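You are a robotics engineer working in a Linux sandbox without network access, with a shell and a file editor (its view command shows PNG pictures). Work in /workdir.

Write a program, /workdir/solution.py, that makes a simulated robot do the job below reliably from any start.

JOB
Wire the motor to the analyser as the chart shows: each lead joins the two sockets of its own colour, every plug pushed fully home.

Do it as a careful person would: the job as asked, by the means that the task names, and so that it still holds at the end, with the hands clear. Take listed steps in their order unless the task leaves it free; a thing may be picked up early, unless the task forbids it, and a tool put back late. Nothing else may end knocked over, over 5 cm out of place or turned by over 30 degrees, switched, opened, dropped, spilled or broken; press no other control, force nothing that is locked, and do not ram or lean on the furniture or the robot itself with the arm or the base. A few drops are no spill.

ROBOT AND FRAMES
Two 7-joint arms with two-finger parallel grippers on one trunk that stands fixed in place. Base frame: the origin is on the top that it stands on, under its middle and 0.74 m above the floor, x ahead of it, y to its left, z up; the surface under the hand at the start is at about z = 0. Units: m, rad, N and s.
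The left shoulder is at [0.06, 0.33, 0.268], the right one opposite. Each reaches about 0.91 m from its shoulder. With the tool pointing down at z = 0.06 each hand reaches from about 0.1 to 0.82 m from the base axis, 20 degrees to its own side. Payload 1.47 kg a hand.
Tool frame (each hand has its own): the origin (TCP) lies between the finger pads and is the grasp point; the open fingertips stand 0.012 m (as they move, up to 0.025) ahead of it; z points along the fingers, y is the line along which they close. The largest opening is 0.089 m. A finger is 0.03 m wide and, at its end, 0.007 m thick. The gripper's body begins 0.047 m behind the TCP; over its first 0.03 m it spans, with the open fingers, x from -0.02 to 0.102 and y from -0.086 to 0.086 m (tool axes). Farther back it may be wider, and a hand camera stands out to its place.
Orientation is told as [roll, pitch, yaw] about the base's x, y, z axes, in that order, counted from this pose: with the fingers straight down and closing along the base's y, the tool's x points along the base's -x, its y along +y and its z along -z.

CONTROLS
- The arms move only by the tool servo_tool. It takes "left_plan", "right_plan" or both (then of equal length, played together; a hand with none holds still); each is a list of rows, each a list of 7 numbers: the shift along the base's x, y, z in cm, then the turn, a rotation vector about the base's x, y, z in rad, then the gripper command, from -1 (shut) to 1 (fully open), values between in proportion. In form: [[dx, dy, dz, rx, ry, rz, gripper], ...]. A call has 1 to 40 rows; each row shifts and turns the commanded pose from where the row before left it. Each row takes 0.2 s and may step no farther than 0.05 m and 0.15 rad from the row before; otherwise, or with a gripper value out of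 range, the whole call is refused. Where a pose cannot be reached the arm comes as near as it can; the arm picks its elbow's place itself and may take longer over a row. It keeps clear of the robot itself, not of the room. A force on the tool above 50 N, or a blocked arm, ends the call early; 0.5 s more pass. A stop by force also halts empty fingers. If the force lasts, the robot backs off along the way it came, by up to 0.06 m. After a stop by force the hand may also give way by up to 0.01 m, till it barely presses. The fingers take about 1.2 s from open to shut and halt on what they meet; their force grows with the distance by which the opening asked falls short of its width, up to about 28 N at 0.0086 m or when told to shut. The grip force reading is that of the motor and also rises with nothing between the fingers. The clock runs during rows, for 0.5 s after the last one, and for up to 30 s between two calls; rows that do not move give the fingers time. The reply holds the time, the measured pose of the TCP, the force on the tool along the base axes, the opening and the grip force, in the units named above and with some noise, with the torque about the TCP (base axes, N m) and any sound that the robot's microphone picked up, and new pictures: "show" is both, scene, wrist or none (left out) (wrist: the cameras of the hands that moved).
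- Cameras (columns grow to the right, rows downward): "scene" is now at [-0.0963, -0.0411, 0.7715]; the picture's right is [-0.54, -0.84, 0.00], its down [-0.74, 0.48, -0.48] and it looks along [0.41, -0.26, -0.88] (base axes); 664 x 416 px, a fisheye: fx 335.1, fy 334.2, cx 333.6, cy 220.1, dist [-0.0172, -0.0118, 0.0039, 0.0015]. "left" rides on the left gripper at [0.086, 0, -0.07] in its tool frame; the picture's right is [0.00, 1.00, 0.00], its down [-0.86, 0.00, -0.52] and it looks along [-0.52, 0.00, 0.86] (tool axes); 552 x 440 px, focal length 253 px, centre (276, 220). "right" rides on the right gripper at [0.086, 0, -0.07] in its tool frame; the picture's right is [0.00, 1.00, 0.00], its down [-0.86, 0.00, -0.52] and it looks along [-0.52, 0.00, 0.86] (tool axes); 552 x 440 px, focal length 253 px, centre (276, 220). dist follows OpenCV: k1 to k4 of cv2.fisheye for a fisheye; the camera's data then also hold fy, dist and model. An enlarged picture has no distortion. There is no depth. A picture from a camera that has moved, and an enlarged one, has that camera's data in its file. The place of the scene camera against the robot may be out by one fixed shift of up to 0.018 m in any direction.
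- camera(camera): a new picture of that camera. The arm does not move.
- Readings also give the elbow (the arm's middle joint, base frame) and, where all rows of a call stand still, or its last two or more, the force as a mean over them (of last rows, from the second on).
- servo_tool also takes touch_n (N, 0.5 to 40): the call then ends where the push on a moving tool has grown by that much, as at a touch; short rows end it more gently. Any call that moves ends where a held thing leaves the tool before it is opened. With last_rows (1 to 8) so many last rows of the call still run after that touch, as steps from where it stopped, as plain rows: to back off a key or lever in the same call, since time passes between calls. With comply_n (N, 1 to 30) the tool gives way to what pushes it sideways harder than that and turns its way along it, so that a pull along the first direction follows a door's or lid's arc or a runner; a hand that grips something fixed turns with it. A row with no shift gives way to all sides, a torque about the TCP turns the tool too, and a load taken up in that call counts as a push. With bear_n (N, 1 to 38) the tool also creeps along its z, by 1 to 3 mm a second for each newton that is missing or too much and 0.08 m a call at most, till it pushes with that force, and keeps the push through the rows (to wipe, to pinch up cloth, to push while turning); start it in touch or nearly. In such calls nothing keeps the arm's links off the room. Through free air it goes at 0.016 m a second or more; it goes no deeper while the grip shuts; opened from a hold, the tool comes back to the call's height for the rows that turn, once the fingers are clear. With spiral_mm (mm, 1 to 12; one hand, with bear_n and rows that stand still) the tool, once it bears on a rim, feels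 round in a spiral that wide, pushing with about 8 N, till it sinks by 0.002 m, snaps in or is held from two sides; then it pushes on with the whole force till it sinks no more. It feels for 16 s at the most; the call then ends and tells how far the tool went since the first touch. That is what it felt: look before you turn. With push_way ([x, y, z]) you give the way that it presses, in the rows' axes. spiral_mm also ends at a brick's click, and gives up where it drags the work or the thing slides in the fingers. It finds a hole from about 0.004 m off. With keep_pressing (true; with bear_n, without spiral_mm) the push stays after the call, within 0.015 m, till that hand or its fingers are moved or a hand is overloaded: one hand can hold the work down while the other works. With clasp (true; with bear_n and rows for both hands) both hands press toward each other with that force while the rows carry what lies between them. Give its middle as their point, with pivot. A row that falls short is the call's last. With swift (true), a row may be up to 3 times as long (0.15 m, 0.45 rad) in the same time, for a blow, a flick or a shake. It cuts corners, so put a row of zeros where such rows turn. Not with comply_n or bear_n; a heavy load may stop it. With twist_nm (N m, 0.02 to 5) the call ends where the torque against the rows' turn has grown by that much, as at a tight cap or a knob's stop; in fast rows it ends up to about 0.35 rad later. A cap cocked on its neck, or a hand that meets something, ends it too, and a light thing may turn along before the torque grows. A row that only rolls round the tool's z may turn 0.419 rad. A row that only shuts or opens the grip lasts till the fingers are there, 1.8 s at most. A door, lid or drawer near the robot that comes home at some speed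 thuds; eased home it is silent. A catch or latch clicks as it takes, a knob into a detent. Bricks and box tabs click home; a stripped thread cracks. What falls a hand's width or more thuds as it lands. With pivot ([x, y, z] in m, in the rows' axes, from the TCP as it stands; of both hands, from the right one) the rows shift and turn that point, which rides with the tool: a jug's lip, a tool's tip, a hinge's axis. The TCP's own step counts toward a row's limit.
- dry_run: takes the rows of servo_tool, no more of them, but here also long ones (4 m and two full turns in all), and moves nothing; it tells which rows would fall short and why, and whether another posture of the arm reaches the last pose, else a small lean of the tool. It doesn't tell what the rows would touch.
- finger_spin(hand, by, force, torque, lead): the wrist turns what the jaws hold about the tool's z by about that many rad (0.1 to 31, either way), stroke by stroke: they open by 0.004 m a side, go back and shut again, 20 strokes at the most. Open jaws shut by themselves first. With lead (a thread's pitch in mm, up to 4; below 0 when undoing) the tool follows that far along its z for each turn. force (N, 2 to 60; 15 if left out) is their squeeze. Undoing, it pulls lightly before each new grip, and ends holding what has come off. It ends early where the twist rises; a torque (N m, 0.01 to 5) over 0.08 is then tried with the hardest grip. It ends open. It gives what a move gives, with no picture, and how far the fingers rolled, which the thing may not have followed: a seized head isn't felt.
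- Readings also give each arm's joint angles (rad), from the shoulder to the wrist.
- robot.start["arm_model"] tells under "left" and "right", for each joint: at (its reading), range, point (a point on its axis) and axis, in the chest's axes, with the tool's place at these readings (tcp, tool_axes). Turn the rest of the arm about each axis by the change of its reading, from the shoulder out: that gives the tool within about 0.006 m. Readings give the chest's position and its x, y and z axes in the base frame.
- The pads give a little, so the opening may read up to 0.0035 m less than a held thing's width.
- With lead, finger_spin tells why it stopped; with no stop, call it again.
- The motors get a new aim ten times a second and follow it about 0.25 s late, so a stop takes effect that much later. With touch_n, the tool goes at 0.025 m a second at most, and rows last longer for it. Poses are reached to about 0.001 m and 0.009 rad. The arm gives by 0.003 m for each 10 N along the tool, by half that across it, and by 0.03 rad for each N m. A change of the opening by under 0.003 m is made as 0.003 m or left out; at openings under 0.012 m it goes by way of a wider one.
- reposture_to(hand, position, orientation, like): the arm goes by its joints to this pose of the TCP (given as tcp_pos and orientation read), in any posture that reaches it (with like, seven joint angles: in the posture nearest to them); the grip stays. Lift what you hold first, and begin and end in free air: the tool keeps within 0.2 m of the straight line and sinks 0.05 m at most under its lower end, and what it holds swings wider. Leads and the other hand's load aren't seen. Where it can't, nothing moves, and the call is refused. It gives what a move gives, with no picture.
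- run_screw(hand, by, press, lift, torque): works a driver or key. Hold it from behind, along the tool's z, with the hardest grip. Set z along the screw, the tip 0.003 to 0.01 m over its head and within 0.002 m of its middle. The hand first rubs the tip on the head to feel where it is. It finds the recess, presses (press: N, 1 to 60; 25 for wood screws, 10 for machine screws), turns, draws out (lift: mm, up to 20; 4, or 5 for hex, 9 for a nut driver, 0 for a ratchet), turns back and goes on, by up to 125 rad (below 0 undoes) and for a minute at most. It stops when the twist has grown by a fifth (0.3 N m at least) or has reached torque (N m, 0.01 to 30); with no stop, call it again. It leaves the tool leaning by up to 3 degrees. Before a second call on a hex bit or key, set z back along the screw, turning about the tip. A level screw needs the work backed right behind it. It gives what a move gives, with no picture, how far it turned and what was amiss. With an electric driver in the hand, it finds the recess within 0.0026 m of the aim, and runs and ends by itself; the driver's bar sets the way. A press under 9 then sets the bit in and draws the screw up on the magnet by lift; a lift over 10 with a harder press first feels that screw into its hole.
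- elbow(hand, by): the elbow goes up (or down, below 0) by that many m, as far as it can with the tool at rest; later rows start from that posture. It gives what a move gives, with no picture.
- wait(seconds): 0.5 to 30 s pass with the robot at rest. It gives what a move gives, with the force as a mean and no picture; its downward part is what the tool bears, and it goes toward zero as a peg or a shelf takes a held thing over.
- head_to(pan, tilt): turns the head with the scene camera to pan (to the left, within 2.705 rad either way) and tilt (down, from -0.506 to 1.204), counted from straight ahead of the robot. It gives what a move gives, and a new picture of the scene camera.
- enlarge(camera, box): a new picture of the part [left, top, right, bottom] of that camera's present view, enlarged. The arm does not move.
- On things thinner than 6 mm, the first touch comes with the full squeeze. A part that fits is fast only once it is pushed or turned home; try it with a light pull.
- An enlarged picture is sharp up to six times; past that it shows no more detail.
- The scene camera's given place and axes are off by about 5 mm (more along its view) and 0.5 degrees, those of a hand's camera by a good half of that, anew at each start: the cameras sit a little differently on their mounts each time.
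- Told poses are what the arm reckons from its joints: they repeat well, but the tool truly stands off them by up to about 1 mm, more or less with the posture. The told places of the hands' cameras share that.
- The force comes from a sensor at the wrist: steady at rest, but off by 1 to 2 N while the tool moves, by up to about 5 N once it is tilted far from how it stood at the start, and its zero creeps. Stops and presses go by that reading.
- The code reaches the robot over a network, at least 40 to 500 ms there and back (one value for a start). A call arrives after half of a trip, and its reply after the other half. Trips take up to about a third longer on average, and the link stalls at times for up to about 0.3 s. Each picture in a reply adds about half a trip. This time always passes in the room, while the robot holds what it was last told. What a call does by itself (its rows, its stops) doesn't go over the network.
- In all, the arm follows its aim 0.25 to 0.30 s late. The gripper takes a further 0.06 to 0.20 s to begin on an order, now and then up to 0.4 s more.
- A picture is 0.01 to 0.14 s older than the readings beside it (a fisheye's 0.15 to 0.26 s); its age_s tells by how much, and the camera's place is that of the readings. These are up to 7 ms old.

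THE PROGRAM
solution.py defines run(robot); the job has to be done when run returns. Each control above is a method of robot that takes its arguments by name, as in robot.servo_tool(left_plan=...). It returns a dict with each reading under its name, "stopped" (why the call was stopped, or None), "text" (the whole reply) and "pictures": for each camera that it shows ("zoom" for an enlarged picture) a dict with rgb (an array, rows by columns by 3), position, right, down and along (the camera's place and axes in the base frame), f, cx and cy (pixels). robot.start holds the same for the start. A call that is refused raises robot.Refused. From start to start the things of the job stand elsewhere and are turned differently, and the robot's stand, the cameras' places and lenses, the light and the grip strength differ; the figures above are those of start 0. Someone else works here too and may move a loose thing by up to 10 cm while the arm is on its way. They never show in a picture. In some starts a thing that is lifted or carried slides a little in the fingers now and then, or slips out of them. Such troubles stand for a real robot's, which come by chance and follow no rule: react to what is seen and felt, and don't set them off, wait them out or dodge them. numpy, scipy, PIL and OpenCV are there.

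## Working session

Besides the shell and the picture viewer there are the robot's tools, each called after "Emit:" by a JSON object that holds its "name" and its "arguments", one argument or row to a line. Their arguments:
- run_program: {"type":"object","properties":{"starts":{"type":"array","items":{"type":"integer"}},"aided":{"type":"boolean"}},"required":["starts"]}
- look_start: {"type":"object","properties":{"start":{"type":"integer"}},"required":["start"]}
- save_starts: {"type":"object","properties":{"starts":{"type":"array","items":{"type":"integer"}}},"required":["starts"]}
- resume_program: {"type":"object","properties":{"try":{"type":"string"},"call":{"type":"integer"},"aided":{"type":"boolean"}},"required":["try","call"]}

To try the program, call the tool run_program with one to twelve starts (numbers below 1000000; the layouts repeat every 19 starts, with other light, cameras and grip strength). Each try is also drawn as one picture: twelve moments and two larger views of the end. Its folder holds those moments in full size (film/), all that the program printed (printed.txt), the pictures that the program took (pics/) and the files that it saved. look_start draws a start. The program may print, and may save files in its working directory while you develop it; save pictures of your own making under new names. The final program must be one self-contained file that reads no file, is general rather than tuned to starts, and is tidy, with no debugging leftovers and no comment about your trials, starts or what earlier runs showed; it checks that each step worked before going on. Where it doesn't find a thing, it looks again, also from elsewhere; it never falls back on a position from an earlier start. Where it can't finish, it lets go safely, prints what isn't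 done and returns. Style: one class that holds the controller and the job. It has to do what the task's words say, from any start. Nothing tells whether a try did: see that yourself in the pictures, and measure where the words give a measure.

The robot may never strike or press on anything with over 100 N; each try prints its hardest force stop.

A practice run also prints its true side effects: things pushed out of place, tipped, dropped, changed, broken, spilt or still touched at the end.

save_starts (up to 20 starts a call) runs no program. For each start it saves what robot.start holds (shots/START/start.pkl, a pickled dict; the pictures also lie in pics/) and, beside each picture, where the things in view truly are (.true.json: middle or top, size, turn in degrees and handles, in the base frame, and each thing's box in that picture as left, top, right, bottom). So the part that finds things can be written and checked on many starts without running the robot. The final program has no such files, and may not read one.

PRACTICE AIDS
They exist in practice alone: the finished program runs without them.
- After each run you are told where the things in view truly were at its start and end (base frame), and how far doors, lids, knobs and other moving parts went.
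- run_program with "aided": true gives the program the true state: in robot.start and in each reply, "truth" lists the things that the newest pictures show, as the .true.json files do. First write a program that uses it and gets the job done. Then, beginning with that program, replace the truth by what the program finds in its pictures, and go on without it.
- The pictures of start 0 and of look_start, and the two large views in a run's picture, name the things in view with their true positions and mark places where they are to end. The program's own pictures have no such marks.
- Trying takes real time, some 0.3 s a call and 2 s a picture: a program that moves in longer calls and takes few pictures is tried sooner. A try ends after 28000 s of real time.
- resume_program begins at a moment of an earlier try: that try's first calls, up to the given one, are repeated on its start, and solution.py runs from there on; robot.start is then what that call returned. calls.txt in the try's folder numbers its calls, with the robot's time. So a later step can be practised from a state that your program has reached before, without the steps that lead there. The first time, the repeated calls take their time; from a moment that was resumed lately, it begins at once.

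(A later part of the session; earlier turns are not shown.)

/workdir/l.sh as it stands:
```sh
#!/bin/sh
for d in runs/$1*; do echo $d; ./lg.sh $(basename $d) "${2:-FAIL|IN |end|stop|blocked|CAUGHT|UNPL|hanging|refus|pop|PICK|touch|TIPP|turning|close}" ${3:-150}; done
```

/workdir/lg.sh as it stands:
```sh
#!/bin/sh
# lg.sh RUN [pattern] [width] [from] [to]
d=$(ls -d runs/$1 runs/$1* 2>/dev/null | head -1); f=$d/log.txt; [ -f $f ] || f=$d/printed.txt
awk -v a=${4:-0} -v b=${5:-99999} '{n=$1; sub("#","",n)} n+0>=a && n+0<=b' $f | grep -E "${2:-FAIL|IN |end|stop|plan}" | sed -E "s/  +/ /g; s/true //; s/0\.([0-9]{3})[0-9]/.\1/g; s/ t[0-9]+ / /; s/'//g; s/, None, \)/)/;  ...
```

```bash
cd /workdir; cat solution.py; ls; ls dev dev/parts; wc -l dev/parts/*.py; cd dev; cat l.sh lg.sh
```

```text
import sys; sys.path.insert(0,'/workdir/dev'); import devrun
def run(robot):
    devrun.go(robot,setbacks=8)
__pycache__
build.sh
ca.py
cords.py
dev
fk.sh
fl.py
jt.py
l.sh
lg.sh
mont.py
ov.py
pics
runs
sc.py
shots
show.py
slides.py
solution.py
start0
tmp
dev:
__pycache__
data.py
devrun.py
ed.py
fake.py
job.py
kin.py
kin0.py
lib0.py
lib1.py
off.py
parts
vis0.py

dev/parts:
00_head.py
05_things.py
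10_geometry.py
12_views.py
14_vision.py
16_plugs.py
20_class.py
30_arm.py
40_look.py
45_survey.py
50_find.py
55_plan.py
58_lead.py
60_handle.py
70_job.py
   56 dev/parts/00_head.py
   69 dev/parts/05_things.py
  114 dev/parts/10_geometry.py
   25 dev/parts/12_views.py
  224 dev/parts/14_vision.py
  131 dev/parts/16_plugs.py
   30 dev/parts/20_class.py
  275 dev/parts/30_arm.py
   33 dev/parts/40_look.py
  110 dev/parts/45_survey.py
  148 dev/parts/50_find.py
  131 dev/parts/55_plan.py
  170 dev/parts/58_lead.py
  176 dev/parts/60_handle.py
   82 dev/parts/70_job.py
 1774 totalcat: l.sh: No such file or directory
cat: lg.sh: No such file or directory
```

```bash
cd /workdir; cat dev/parts/00_head.py dev/parts/05_things.py dev/parts/10_geometry.py dev/parts/12_views.py
```

```text
"""Wires the motor to the analyser: every lead into the two sockets of its colour."""
from itertools import islice, permutations, product
from types import SimpleNamespace

import cv2
import numpy as np
from scipy.spatial.transform import Rotation

HANDS = ("left", "right")
UP = np.array([0.0, 0.0, 1.0])
STILL = np.zeros(6)

# How hard the arm holds the tool against a push from below and from the side (N/m).
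STIFFNESS, SIDE_STIFFNESS = 2700, 8000

# The arm at zero angles, from its shoulder.
MIRROR = {"left": -1.0, "right": 1.0}
ELBOW = np.array([0.0525, 0.0, 0.293])
WRIST = np.array([-0.025, 0.0, 0.6355])
TCP = np.array([-0.101, 0.0, 0.8823])
JOINT_POINTS = np.array([[0, 0, 0], [0, 0, 0], [0, 0, 0], ELBOW, WRIST, WRIST, TCP])
TOOL_AT_ZERO = np.diag([-1.0, -1.0, 1.0])
TOOL_DOWN = np.diag([-1.0, 1.0, -1.0])
PARKED = np.array([0.5, -0.2, -0.45, 1.7, -0.1, 1.65, -1.5])

# Balls that fill the links (link, x, y, z, radius) and the gripper's body (tool x, y, z, radius).
LINK_BALLS = np.array([
    [0, 0, 0, -0.245, 0.065], [0, 0, 0, -0.19, 0.052], [0, 0, 0, -0.14, 0.052],
    [1, 0, 0, -0.08, 0.054], [1, 0, 0, 0, 0.056], [1, 0, 0.05, 0, 0.052],
    [2, 0, 0.09, 0, 0.055], [2, 0, 0.09, 0.06, 0.052], [2, 0, 0.085, 0.125, 0.055],
    [2, 0, 0.01, 0.135, 0.054], [2, 0, 0, 0.19, 0.05],
    [3, 0.015, 0, 0.24, 0.052], [3, 0.0525, 0, 0.293, 0.054],
    [4, 0.0525, -0.075, 0.293, 0.052], [4, 0.015, -0.075, 0.345, 0.05],
    [4, -0.025, -0.07, 0.395, 0.052], [4, -0.025, -0.01, 0.41, 0.048],
    [5, -0.025, 0, 0.47, 0.044], [5, -0.025, -0.01, 0.52, 0.046],
    [5, -0.025, -0.045, 0.575, 0.04], [5, -0.025, -0.055, 0.6355, 0.044],
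    [6, -0.025, 0, 0.6355, 0.046], [6, -0.101, 0, 0.62, 0.046],
    [6, -0.09, 0, 0.665, 0.048], [6, -0.101, 0, 0.71, 0.043]])
HAND_BALLS = np.array([
    [0, 0.018, -0.135, 0.039], [0, -0.018, -0.135, 0.039], [0, 0.022, -0.1, 0.036], [0, -0.022, -0.1, 0.036],
    [0, 0.024, -0.068, 0.033], [0, -0.024, -0.068, 0.033], [0, 0.05, -0.165, 0.012], [0, -0.05, -0.165, 0.012],
    [-0.046, 0, -0.095, 0.018], [-0.046, 0, -0.11, 0.018], [0.093, 0, -0.082, 0.021], [0.06, 0, -0.105, 0.014],
    [0, 0.055, -0.045, 0.014], [0, -0.055, -0.045, 0.014], [0, 0.03, -0.028, 0.016], [0, -0.03, -0.028, 0.016]])
BULK = np.vstack([HAND_BALLS, [0, 0, -0.18, 0.055], [0, 0, -0.26, 0.065]])
BALL_LINK = np.r_[LINK_BALLS[:, 0].astype(int), np.full(len(HAND_BALLS), 7)]
BALL_RADIUS = np.r_[LINK_BALLS[:, 4], HAND_BALLS[:, 3]]
BALL_MARGIN = np.where(BALL_LINK < 7, 0.02, 0.006)
SELF_PAIRS = np.nonzero((BALL_LINK[:, None] <= 2) & (BALL_LINK[None, :] >= 5))

# The gripper: the middles of the pads' round tip corners, and balls that fill a finger (y from its pad).
FULL_WIDTH = 0.0888
PAD_CORNERS = np.array([[-0.011, 0.0, 0.021], [0.011, 0.0, 0.021]])
FINGER_BALLS = np.array([[x, 0.0045, z, 0.0045] for x in (-0.011, 0, 0.011) for z in (0.021, 0.012, 0.002, -0.01)]
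                        + [[0, 0.008, z, 0.009] for z in (0.003, -0.008)])
CAMERA_PLACE = np.array([0.086, 0.0, -0.07])

# The camera post between the arms, and the height below which cords may arch.
POST_BOXES = [((-0.05, -0.05, 0), (0.045, 0.05, 0.05)), ((-0.1, -0.035, 0.05), (0.068, 0.035, 0.115)),
              ((-0.16, -0.035, 0.1), (0.02, 0.035, 0.9))]
CORD_HEIGHT = 0.16

# The rig, from the middle of its foot: x away from the row of sockets, y toward the motor.
FACE = 0.044
ROW = -0.037
ROUND_SOCKETS = {"motor": (0.125, 0.095, 0.065), "analyser": (-0.064, -0.094, -0.124)}
FLAT_SOCKETS = {"motor": 0.0325, "analyser": -0.032}
RIG_BOXES = [((-0.072, -0.155, 0), (0.072, 0.155, 0.008)), ((-0.063, -0.146, 0), (0.06, 0.146, FACE)),
             ((0.005, 0.05, 0), (0.06, 0.15, 0.053))]

# The chart: half its width, the length of its board, and how far that leans back.
CHART_HALF, CHART_LENGTH, CHART_LEAN = 0.21, 0.283, 0.36

# Hue of each paint in degrees: where it starts, is sure, stops being sure and ends.
HUES = {"blue": (190, 203, 240, 255), "yellow": (37, 43, 64, 74), "orange": (4, 10, 33, 39),
        "warm": (-15, -5, 64, 74), "gold": (15, 28, 62, 80), "green": (85, 105, 170, 185)}
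SHADED = {"black": "black", "blue": "blue", "yellow": "warm", "orange": "warm"}
PHASES = ("blue", "yellow", "orange")

LEADS = ("black", "yellow", "blue", "orange")
PIN = {"black": 0.009, "blue": 0.014, "yellow": 0.014, "orange": 0.014}

# A plug in its socket: body and boot.
STANDING_BOXES = [((-0.0065, -0.0075, 0), (0.0065, 0.0075, 0.024)), ((-0.004, -0.004, 0), (0.004, 0.004, 0.036))]

# Each hand serves the block on its own side.
BLOCK = {"left": "motor", "right": "analyser"}
OTHER = {"left": "right", "right": "left"}
SIDE = {"left": 1.0, "right": -1.0}

# Places round the rig, in its axes, at which a lost plug is looked for.
HIDING_PLACES = np.array([(-0.1, 0.1, 0), (-0.1, -0.1, 0), (0.05, 0.2, 0), (0.05, -0.2, 0), (0.08, 0, 0),
                          (-0.15, 0.3, 0), (-0.15, -0.3, 0)])

# How far edges are looked for, step by step, from a rough and from a good guess.
ROUGH = (0.008, 0.006, 0.005, 0.004, 0.003, 0.002, 0.0012)
NEAR = (0.004, 0.003, 0.002, 0.0012, 0.0008)

# The grip for putting a plug in: the angle between fingers and pin, and the TCP in the plug's axes.
SLANT = 0.61
GRIP_PLACE = np.array([0.011, 0.0, -0.031])

# Where the free plug of a lifted lead is to hang, and the room that it and its cord take.
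CATCH_PLACE = np.array([0.25, 0.0, 0.26])
HANGING_BOX = (-0.01, -0.01, -0.02), (0.01, 0.01, 0.22)
TIPPING_PLACE = np.array([0.3, 0.25, 0.52])

# A hand's swing is the direction of its camera's side, from straight ahead toward its own side. These are the range
# in which it catches with ease, and the swings for holding a lead and for looking at it that are tried in turn.
CATCH_SWINGS = (0.9, 1.5)
FIRST_SWINGS = ((0, 1.4), (-0.6, 1.0), (0.3, 1.7))

# Heights of the TCP: at the end of a lift, when crossing the row of sockets, and when waiting behind it.
LIFTED, CROSSING, WAITING = 0.42, 0.27, 0.18

# The distance between two hands on one lead at which the cord is slack and the hands are clear of each other.
SPAN = 0.22

# The distance between a lead's plugs at which its cord is lifted off the rig but not yet taut.
STRETCH = 0.27

# How far across the row from where a hole is seen the pin is tried, one after the other.
DITHER = (0, 0.0013, -0.0013, 0.0026, -0.0026, 0.0039, -0.0039, 0.0006, -0.0006)

AMPLE = 0.006
MOST_SETBACKS = 12

def unit(v):
    v = np.asarray(v, float)
    return v / np.maximum(np.linalg.norm(v, axis=-1, keepdims=True), 1e-12)


def about(axis, angle):
    """Rotation matrices about the x, y or z axis (0, 1, 2), for any array of angles."""
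    angle = np.asarray(angle, float)
    out = np.zeros(angle.shape + (3, 3))
    i, j = (axis + 1) % 3, (axis + 2) % 3
    out[..., axis, axis] = 1
    out[..., i, i] = out[..., j, j] = np.cos(angle)
    out[..., j, i] = np.sin(angle)
    out[..., i, j] = -out[..., j, i]
    return out


def apply(R, v):
    return (R @ np.asarray(v, float)[..., None])[..., 0]


def turned(vector):
    return Rotation.from_rotvec(vector).as_matrix()


def turn_between(a, b):
    return Rotation.from_matrix(b @ a.T).as_rotvec()


def joined(outer, inner):
    """The pose `inner`, given in the axes of the pose `outer`, in those that `outer` is given in."""
    return outer[0] + outer[1] @ inner[0], outer[1] @ inner[1]


def inverse(pose):
    return -pose[1].T @ pose[0], pose[1].T


def raised(pose, height):
    return pose[0] + height * UP, pose[1]


def above(pose, height):
    return np.r_[pose[0][:2], height], pose[1]


def swivelled(pose, turn, pivot):
    return pivot + turned(turn) @ (pose[0] - pivot), turned(turn) @ pose[1]


def pitched(pose, angle, pivot):
    """A pose turned about the line through a pivot that runs along its own y."""
    return swivelled(pose, angle * pose[1][:, 1], pivot)


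def between(start, end, part):
    return start[0] + part * (end[0] - start[0]), turned(part * turn_between(start[1], end[1])) @ start[1]


def wrapped(angle):
    return (angle + np.pi) % (2 * np.pi) - np.pi


def beyond(values, limits):
    return values - np.clip(values, *limits)


def heading(v):
    return np.arctan2(v[1], v[0])


def tool_axes(yaw, lean):
    """Fingers leaning toward the camera's side, which faces the robot at yaw 0."""
    return about(2, yaw) @ about(1, lean) @ TOOL_DOWN


def nearest_hands(point):
    return HANDS if point[1] > 0 else HANDS[::-1]


def best_of(plans):
    """The first plan with ample room, else the roomiest one that has any."""
    best = None
    for plan in plans:
        if plan.room > (best.room + 0.002 if best else 0):
            best = plan
            if best.room > AMPLE:
                break
    return best


def box(low, high, origin=(0, 0, 0), axes=np.eye(3)):
    low, high = np.array(low, float), np.array(high, float)
    return origin + axes @ (low + high) / 2, axes, (high - low) / 2


def box_gap(points, boxes):
    """Signed distance from each point to the nearest box."""
    gap = np.full(points.shape[:-1], np.inf)
    for centre, axes, half in boxes:
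        out = np.abs((points - centre) @ axes) - half
        gap = np.minimum(gap, np.sqrt((np.maximum(out, 0) ** 2).sum(-1)) + np.minimum(out.max(-1), 0))
    return gap


def steps(poses, shift, turn):
    """The straight way through the poses in short steps, without the first pose."""
    out = []
    for start, end in zip(poses, poses[1:]):
        length = max(np.linalg.norm(end[0] - start[0]) / shift, np.linalg.norm(turn_between(start[1], end[1])) / turn)
        n = int(np.ceil(max(length, 1e-6)))
        out += [between(start, end, part) for part in np.arange(1, n + 1) / n]
    return out

def project(view, points):
    x, y, z = np.moveaxis((points - view["position"]) @ view["axes"], -1, 0)
    if view.get("model") == "fisheye":
        r = np.maximum(np.hypot(x, y), 1e-9)
        angle = np.arctan2(r, z)
        scale = angle * np.polyval(np.r_[view["dist"][::-1], 1], angle ** 2) / r
    else:
        scale = 1 / np.maximum(z, 1e-6)
    return np.stack([view["f"] * x * scale + view["cx"], view.get("fy", view["f"]) * y * scale + view["cy"]], -1)


def corrected(view, error):
    """The view with its camera shifted and turned on its mount."""
    mount = view["mount"]
    return dict(view, position=view["position"] + mount @ error[:3], axes=turned(mount @ error[3:]) @ view["axes"])


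def sample(view, points, image=None):
    """What the picture shows at points of the room; NaN outside the picture."""
    uv = (project(view, points) - 0.5).astype(np.float32).reshape(-1, points.shape[-2], 2)
    image = view["image"] if image is None else image
    out = cv2.remap(image, np.clip(uv, -9, 9999), None, cv2.INTER_LINEAR, borderValue=(np.nan,) * 3)
    return out.reshape(points.shape[:-1] + image.shape[2:])
```

```bash
cd /workdir; cat dev/parts/14_vision.py dev/parts/16_plugs.py
```

```text
def ramp(value, start, end):
    return np.clip((value - start) / (end - start), 0, 1)


def paint(colours, name):
    """How surely colours (red, green, blue from 0 to 1) are of a paint; 0 where nothing is seen."""
    flat = np.nan_to_num(colours, nan=1.0).astype(np.float32).reshape(-1, 1, 3)
    hue, saturation, value = cv2.cvtColor(flat, cv2.COLOR_RGB2HSV).reshape(-1, 3).T.reshape((3,) + colours.shape[:-1])

    def hued(name):
        a, b, c, d = HUES[name]
        return ramp((hue - a) % 360, 0, b - a) * ramp((hue - a) % 360, d - a, c - a)

    green = hued("green") * ramp(saturation, 0.08, 0.2) * ramp(saturation * value, 0.02, 0.05)
    vivid = ramp(saturation, 0.3, 0.5) * ramp(saturation * value, 0.1, 0.2)
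    if name == "green":
        return green
    if name == "black":
        return ramp(value, 0.5, 0.33) * (1 - green) * (1 - vivid)
    if name == "silver":
        return ramp(value, 0.08, 0.2) * (1 - green) * (1 - vivid)
    if name == "white":
        return ramp(value, 0.4, 0.6) * ramp(saturation, 0.3, 0.18)
    if name == "vivid":
        return vivid * (1 - green)
    if name == "gold":
        return hued(name) * ramp(saturation, 0.1, 0.3)
    return hued(name) * vivid


def levelled(rgb):
    """A picture's colours as if it were exposed for the green table."""
    image = np.float32(rgb) / 255
    coarse = image[::6, ::6]
    table = coarse[paint(coarse, "green") > 0.8][:, 1]
    return image * float(np.clip(0.45 / np.median(table), 0.5, 1.6)) if len(table) > 100 else image


def circle(corners):
    angles = (np.arange(corners) + 0.5) * 2 * np.pi / corners
    return np.column_stack([np.cos(angles), np.sin(angles)])


def oblong(half_x, half_y, rounding):
    return np.sign(circle(12)) * (half_x - rounding, half_y - rounding) + rounding * circle(12)


def solid(*sections):
    """The corners of a convex part from its cross-sections, each a z and an outline."""
    return np.array([(x, y, z) for z, outline in sections for x, y in outline])


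def plug_parts(lead):
    """A plug's body, boot and pin from the middle of its shoulder, z along the pin and y across its wider side."""
    boot = solid((-0.0342, 0.00285 * circle(12)), (-0.024, 0.0043 * circle(12))), lead
    if lead == "black":
        body, end, tongue = oblong(0.006, 0.0085, 0.0012), oblong(0.0051, 0.0076, 0.0006), oblong(0.00225, 0.006, 0.0003)
        return [(solid((-0.024, end), (-0.023, body), (-0.001, body), (0, end)), lead), boot,
                (solid((0, tongue), (0.0075, tongue), (0.009, tongue * (0.6, 0.9))), "silver")]
    body, pin = 0.00704 * circle(8), 0.0018 * circle(12)
    return [(solid((-0.0242, 0.74 * body), (-0.022, body), (-0.0012, body), (0, 0.9 * body)), lead), boot,
            (solid((0, pin), (0.0118, pin), (0.0137, 0.68 * pin)), "gold")]


def telling_parts(lead):
    """Two sets of parts that show where a held plug is. A black plug's rear face gleams and is left out."""
    (body, _), (boot, _), pin = plug_parts(lead)
    if lead != "black":
        return [(body, SHADED[lead]), (boot, SHADED[lead]), pin], [pin]
    front = np.maximum(body, (-1, -1, -0.014)), lead
    return [front, pin], [front]


def socket_marks(y, flat):
    """The rim and the hole of the socket at a place along the row."""
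    rim = oblong(0.008, 0.0118, 0.002) if flat else 0.0098 * circle(24)
    hole = oblong(0.0026, 0.0066, 0.0002) if flat else 0.0023 * circle(12)
    return (solid((FACE, rim + (ROW, y))), "black" if flat else "ring"), (solid((FACE, hole + (ROW, y))), "hole")


def rig_parts():
    """The marks on the rig's white faces: sockets, keys and display."""
    sockets = [socket_marks(y, False)[0] for places in ROUND_SOCKETS.values() for y in places]
    sockets += [socket_marks(y, True)[0] for y in FLAT_SOCKETS.values()]
    marks = [0.005 * circle(16) + (x, -0.128) for x in (0.0195, 0.0415)] + [oblong(0.0205, 0.046, 0.0001) + (0.031, -0.066)]
    return sockets + [(solid((FACE, mark)), "black") for mark in marks]


def outline(view, parts, pose):
    """Points on a thing's outline in a view: their places on the thing, outward normals and parts' numbers."""
    p, R = pose
    pixel = np.linalg.norm(p - view["position"]) / view["f"]
    hulls = []
    for corners, _ in parts:
        uv = project(view, corners @ R.T + p).clip(-1e4, 1e4).astype(np.float32)
        order = cv2.convexHull(uv, returnPoints=False)[:, 0]
        way = np.roll(uv[order], -1, 0) - uv[order]
        hulls.append((corners[order], uv[order], np.linalg.norm(way, axis=1), unit(way)[:, ::-1] * (1, -1)))
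    found = []
    for k, (corners, uv, length, normal) in enumerate(hulls):
        ends = np.cumsum(length)
        at = np.arange(0.5, ends[-1], max(0.001 / pixel, 1.5))
        side = np.searchsorted(ends, at)
        back = ((ends[side] - at) / np.maximum(length[side], 1e-9))[:, None]
        after = (side + 1) % len(uv)
        spots = uv[after] + back * (uv[side] - uv[after])
        clear = np.ones(len(at), bool)
        for _, other, _, outward in hulls[:k] + hulls[k + 1:]:
            clear &= (spots @ outward.T - (other * outward).sum(1)).max(1) > 0.0004 / pixel
        points = corners[after] + back * (corners[side] - corners[after])
        found.append((points[clear], normal[side][clear], np.full(clear.sum(), k)))
    return [np.concatenate(column) for column in zip(*found)]


def is_edge(inner, outer, name):
    """How well the colours on both sides fit the edge of a paint. A socket's ring may be pale with glare."""
    if name == "ring":
        tint = np.linalg.norm(unit(inner + 0.05) - unit(outer + 0.05), axis=-1)
        return ramp(tint, 0.03, 0.09) * (1 - paint(outer, "vivid"))
    darker = ramp(outer.sum(-1) / (inner.sum(-1) + 0.03), 1.2, 1.8)
    if name == "hole":
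        return darker
    differs = 1 - (0.6 if name in ("gold", "silver") else 0.95) * paint(outer, name)
    return paint(inner, name) * np.maximum(differs, darker * (name == "black"))


def edges(view, parts, pose, reach):
    """Looks across a thing's outline for its true edge. Gives points, normals, the edge's pixels and its strength."""
    points, normals, part = outline(view, parts, pose)
    placed = points @ pose[1].T + pose[0]
    uv = project(view, placed)
    seen = ((uv > 3) & (uv < np.array(view["image"].shape[1::-1]) - 3)).all(1)
    points, normals, part, uv = points[seen], normals[seen], part[seen], uv[seen]
    if not seen.any():
        return points, normals, uv, np.zeros(0), 1.0
    pixel = np.linalg.norm(placed[seen] - view["position"], axis=1).mean() / view["f"]
    step = max(reach / pixel / 10, 0.5)
    span, half = max(int(reach / pixel / step), 3), int(np.clip(np.ceil(1.5 / step), 2, 3))
    across = np.arange(-span - half, span + half + 1) * step
    grid = (uv[:, None, None] - 0.5 + across[:, None, None] * normals[:, None, None]
            + max(step, 0.7) * np.array([[-1], [0], [1]]) * (normals[:, ::-1] * (1, -1))[:, None, None])
    profile = cv2.remap(view["image"], grid.astype(np.float32).reshape(len(uv), -1, 2), None, cv2.INTER_LINEAR,
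                        borderMode=cv2.BORDER_REPLICATE).reshape(len(uv), -1, 3, 3).mean(2)
    window = np.lib.stride_tricks.sliding_window_view(profile, half, axis=1).mean(-1)
    inner, outer = window[:, :-half - 1], window[:, half + 1:]
    change = np.linalg.norm(inner - outer, axis=-1) / np.clip((inner + outer).mean(-1) + 0.2, 0, 1)
    gate = np.zeros_like(change)
    for name in {name for _, name in parts}:
        mine = np.isin(part, [k for k, (_, other) in enumerate(parts) if other == name])
        if mine.any():
            gate[mine] = is_edge(inner[mine], outer[mine], name)
    near = cv2.dilate(gate, np.ones((1, 3)))
    peak = change >= cv2.dilate(change, np.ones((1, 3)))
    strength = near * peak * ramp(change, 0.02, 0.2)
    rows = np.arange(len(uv))
    best = (strength * np.exp(-0.5 * np.linspace(-1, 1, 2 * span + 1) ** 2))[:, 1:-1].argmax(1) + 1
    before, top, after = (change[rows, best + k] for k in (-1, 0, 1))
    offset = best - span + np.clip(0.5 * (before - after) / np.minimum(before - 2 * top + after, -1e-6), -0.5, 0.5)
    return points, normals, uv + step * offset[:, None] * normals, strength[rows, best], pixel


def fit(arrange, spread, reaches=NEAR):
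    """Moves models onto the edges in pictures.

    arrange(x) lists (view, parts, pose) for the parameters x, which are near zero within `spread`.
    Gives x and, for each entry of the list, the share of its outline that was found in place.
    """
    spread = np.asarray(spread, float)
    x = np.zeros(len(spread))
    for reach in reaches:
        matches = [edges(*entry, reach) for entry in arrange(x)]

        def misses(x):
            return np.concatenate([
                ((project(view, points @ R.T + p) - found) * normals).sum(1) * pixel
                for (view, _, (p, R)), (points, normals, found, _, pixel) in zip(arrange(x), matches)])

        miss = misses(x)
        slope = np.column_stack([(misses(x + 1e-3 * nudge) - miss) / 1e-3 for nudge in np.diag(spread)])
        strength = np.concatenate([m[3] for m in matches])
        noise = np.concatenate([np.full(len(m[3]), 0.00015 + 0.3 * m[4]) for m in matches])
        change = np.zeros(len(x))
        scale = np.maximum(0.25 * reach, noise)
        for _ in range(8):
            weight = 0.15 * strength / (scale * noise) / (1 + ((miss + slope @ change) / scale) ** 2)
            change = -np.linalg.solve(slope.T * weight @ slope + np.eye(len(x)), slope.T @ (weight * miss) + x / spread)
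        x = x + change * spread
    good = strength * np.exp(-0.5 * ((miss + slope @ change) / (1.3 * noise)) ** 2)
    shares = np.split(good, np.cumsum([len(m[3]) for m in matches])[:-1])
    return x, [share.sum() / max(len(share), 40) for share in shares]


def nudged(pose, x):
    """A pose shifted by x[:3] and turned by x[3:6], both along its own axes."""
    return pose[0] + pose[1] @ x[:3], pose[1] @ turned(x[3:6])


def stencil(res, *patches):
    """A pattern from patches (x from, x to, y from, y to, value); later ones cover earlier ones."""
    reach = np.abs(np.array(patches)[:, :4]).reshape(-1, 2, 2).max((0, 2))
    x, y = np.meshgrid(*(np.arange(-n, n + 1) * res for n in np.ceil(reach / res)), indexing="ij")
    pattern = np.zeros(x.shape, np.float32)
    for x0, x1, y0, y1, value in patches:
        pattern[(x >= x0) & (x <= x1) & (y >= y0) & (y <= y1)] = value
    return np.where(pattern > 0, pattern / pattern[pattern > 0].sum(), pattern / -pattern[pattern < 0].sum())


def level_grid(middle, half, res):
    x, y = np.meshgrid(*(np.arange(-h, h, res) for h in half), indexing="ij")
    return np.stack([x, y, 0 * x], -1) + middle


def search(plan, pattern, yaws):
    """For each cell of a plan, the best score of a pattern turned about its middle, and the yaw of that."""
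    size = int(np.hypot(*pattern.shape)) // 2 * 2 + 1
    scores = []
    for yaw in yaws:
        warp = cv2.getRotationMatrix2D((np.array(pattern.shape[::-1]) - 1) / 2, np.degrees(yaw), 1)
        warp[:, 2] += (size - np.array(pattern.shape[::-1])) / 2
        kernel = cv2.warpAffine(pattern, warp, (size, size))
        scores.append(cv2.filter2D(plan.astype(np.float32), -1, kernel, borderType=cv2.BORDER_CONSTANT))
    return np.max(scores, 0), np.asarray(yaws)[np.argmax(scores, 0)]


def plug_axes(direction, roll=0.0):
    """Axes of a plug whose pin points that way: x upward, y level but for the roll."""
    across = unit(np.cross(direction, UP + 1e-6))
    return np.column_stack([np.cross(across, direction), across, direction]) @ about(2, roll)


def pin_down(swing):
    """Axes of an upright plug whose x, the side of the hand that holds it, is swung from straight ahead."""
    return about(2, swing) @ np.diag([1, -1, -1])


def good_hold():
    """A plug's pose in the tool's axes, in the grip for putting it in."""
    return inverse((GRIP_PLACE, about(1, -SLANT)))


def free_end(tool, held):
    """About where the free plug of a lead hangs: the cord leaves the held one backward and arches down."""
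    p, R = joined(tool, held)
    outward = unit(-R[:, 2] * (1, 1, 0))
    return p + 0.06 * outward - (0.335 + 0.06 * R[2, 2]) * UP


def faced(plug, swing):
    """An upright plug turned about its pin till its x is swung so far from straight ahead."""
    p, R = plug
    across = unit(np.cross(R[:, 2], pin_down(swing)[:, 0]))
    return p, np.column_stack([np.cross(across, R[:, 2]), across, R[:, 2]])


def catching_way(plug, most=0.5):
    """The tool's poses before and at a hanging plug. The hand follows the plug's lean only so far."""
    p, R = plug
    lean, roll = np.arcsin(R[2, :2])
    axes = R @ about(1, -beyond(lean, (-most, 0.1))) @ about(0, beyond(roll, (-most - 0.25, most + 0.25)))
    place, tool = joined((p + 0.016 * (axes - R)[:, 2], axes), inverse(good_hold()))
    return [(place + 0.1 * axes[:, 0], tool), (place, tool)]


def facings(hand, lead, plug):
    """The swings from which a hanging plug can be gripped, and what its lean counts against each.

    A pin that leans toward the hand counts most, because its cord then bends into the hand's way.
    """
    swings = np.arange(-0.5, 3.5, 0.15)
    if lead == "black":
        swings = SIDE[hand] * heading(plug[1][:, 1]) % np.pi + np.pi * np.arange(-2.5, 1)
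    leans = np.array([faced(plug, SIDE[hand] * swing)[1][2, 0] for swing in swings])
    return swings, 7 * np.maximum(leans - 0.07, 0) + 3 * np.maximum(-0.38 - leans, 0)


def awkwardness(swings):
    """What counts against catching with these swings."""
    outside = np.abs(beyond(swings, CATCH_SWINGS))
    return outside + 10 * np.maximum(outside - 0.25, 0)


def twist_between(tool, plug):
    """The turn about a flat plug's pin that brings a tool's pads square to its narrow sides."""
    x, y, _ = tool[1][:, 1] @ plug[1]
    return np.arctan(x / y) * plug[1][:, 2]


def pitch_of(axes):
    """The angle between the fingers and the pin of a plug whose axes are given in the tool's."""
    return np.arctan2(axes[0, 2], axes[2, 2])


def seen_slide(view, lead, plug):
    """How far ahead of a pose's shoulder a plug's body is seen to end, and how clearly."""
    along = np.arange(-0.018, 0.0191, 0.0005)
    spots = np.array([[(0.0055, y, z) for z in along] for y in np.linspace(-0.005, 0.005, 11)])
    colours = np.nan_to_num(sample(view, plug[0] + spots @ plug[1].T), nan=1.0)
    bright = colours.max(-1) + 0.02
    if lead == "black":
        body = (paint(colours, lead) * ramp(bright / np.median(bright[:, :20]), 2.6, 1.6)).mean(0)
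    else:
        body = paint(colours / (bright + 0.05)[..., None], SHADED[lead]).mean(0)
    end = 5 + np.cumsum(body - 0.58)[4:-8].argmax()
    return along[end] - 0.00025, body[:end][-16:].mean() - body[end:end + 8].mean()


def rest_height(parts, axes):
    return -min((corners @ axes[2]).min() for corners, _ in parts)


def is_lying(lead, plug):
    return plug[0][2] - rest_height(plug_parts(lead), plug[1]) < 0.007


def distinct(finds, pose_of=lambda find: find):
    """The finds without those that repeat the plug of an earlier one."""
    bodies = [p - 0.012 * R[:, 2] for p, R in map(pose_of, finds)]
    return [find for k, find in enumerate(finds) if all(np.linalg.norm(bodies[k] - b) > 0.011 for b in bodies[:k])]


def finger_hulls(width):
    """Convex parts of the gripper that its own camera sees, in tool axes."""
    hulls = [[(x, y, z) for x in (-0.04, 0.036) for y in (-0.06, 0.06) for z in (-0.06, -0.04)]]
    for side in (-1, 1):
        inner = width / 2 - 0.001
        finger = [(inner, -0.02), (inner, 0.026), (inner + 0.01, 0.026), (inner + 0.017, 0.02), (inner + 0.02, -0.03)]
        links = [(inner, -0.012), (inner + 0.02, -0.012), (0.088, -0.05), (0.01, -0.05)]
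        hulls += [[(x, side * y, z) for x in (-0.017, 0.017) for y, z in part] for part in (finger, links)]
    return [np.array(hull) for hull in hulls]


def box_corners(centre, axes, half):
    return centre + np.array([(x, y, z) for x in (-1, 1) for y in (-1, 1) for z in (-1, 1)]) * half @ axes.T


def likeness(maps, lead, middles, directions):
    """How well plugs with these body middles and pin directions agree with the paint maps of views."""
    half = 0.0085 if lead == "black" else 0.0065
    pin = 0.004 if lead == "black" else 0.0
    inside = [(s, t * half) for s in (-0.009, -0.003, 0.003, 0.009) for t in (-0.65, 0, 0.65)]
    inside += [(-0.015, -0.002), (-0.015, 0.002), (-0.019, 0), (-0.023, 0), (-0.028, 0)]
    outside = [(s, t * (half + 0.003)) for s in (-0.009, 0, 0.009) for t in (-1, 1)]
    outside += [(s, t) for s in (-0.019, 0.017, 0.021) for t in (-0.006, 0.006)] + [(0.031, 0), (0.035, 0)]
    metal = [(s, t * pin) for s in (0.016, 0.019) for t in (-1, 1)]
    s, t = np.array(inside + outside + metal).T
    a, b = len(inside), len(inside) + len(outside)
    score = 0
    for view, colours in maps:
        side = unit(np.cross(directions, middles - view["position"]))
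        points = middles[:, None] + s[:, None] * directions[:, None] + t[:, None] * side[:, None]
        seen = np.nan_to_num(sample(view, points, colours))
        score = score + seen[:, :a, 0].mean(1) - seen[:, a:b, 0].mean(1) + 0.25 * seen[:, b:, 1].mean(1)
    return score / len(maps)
```

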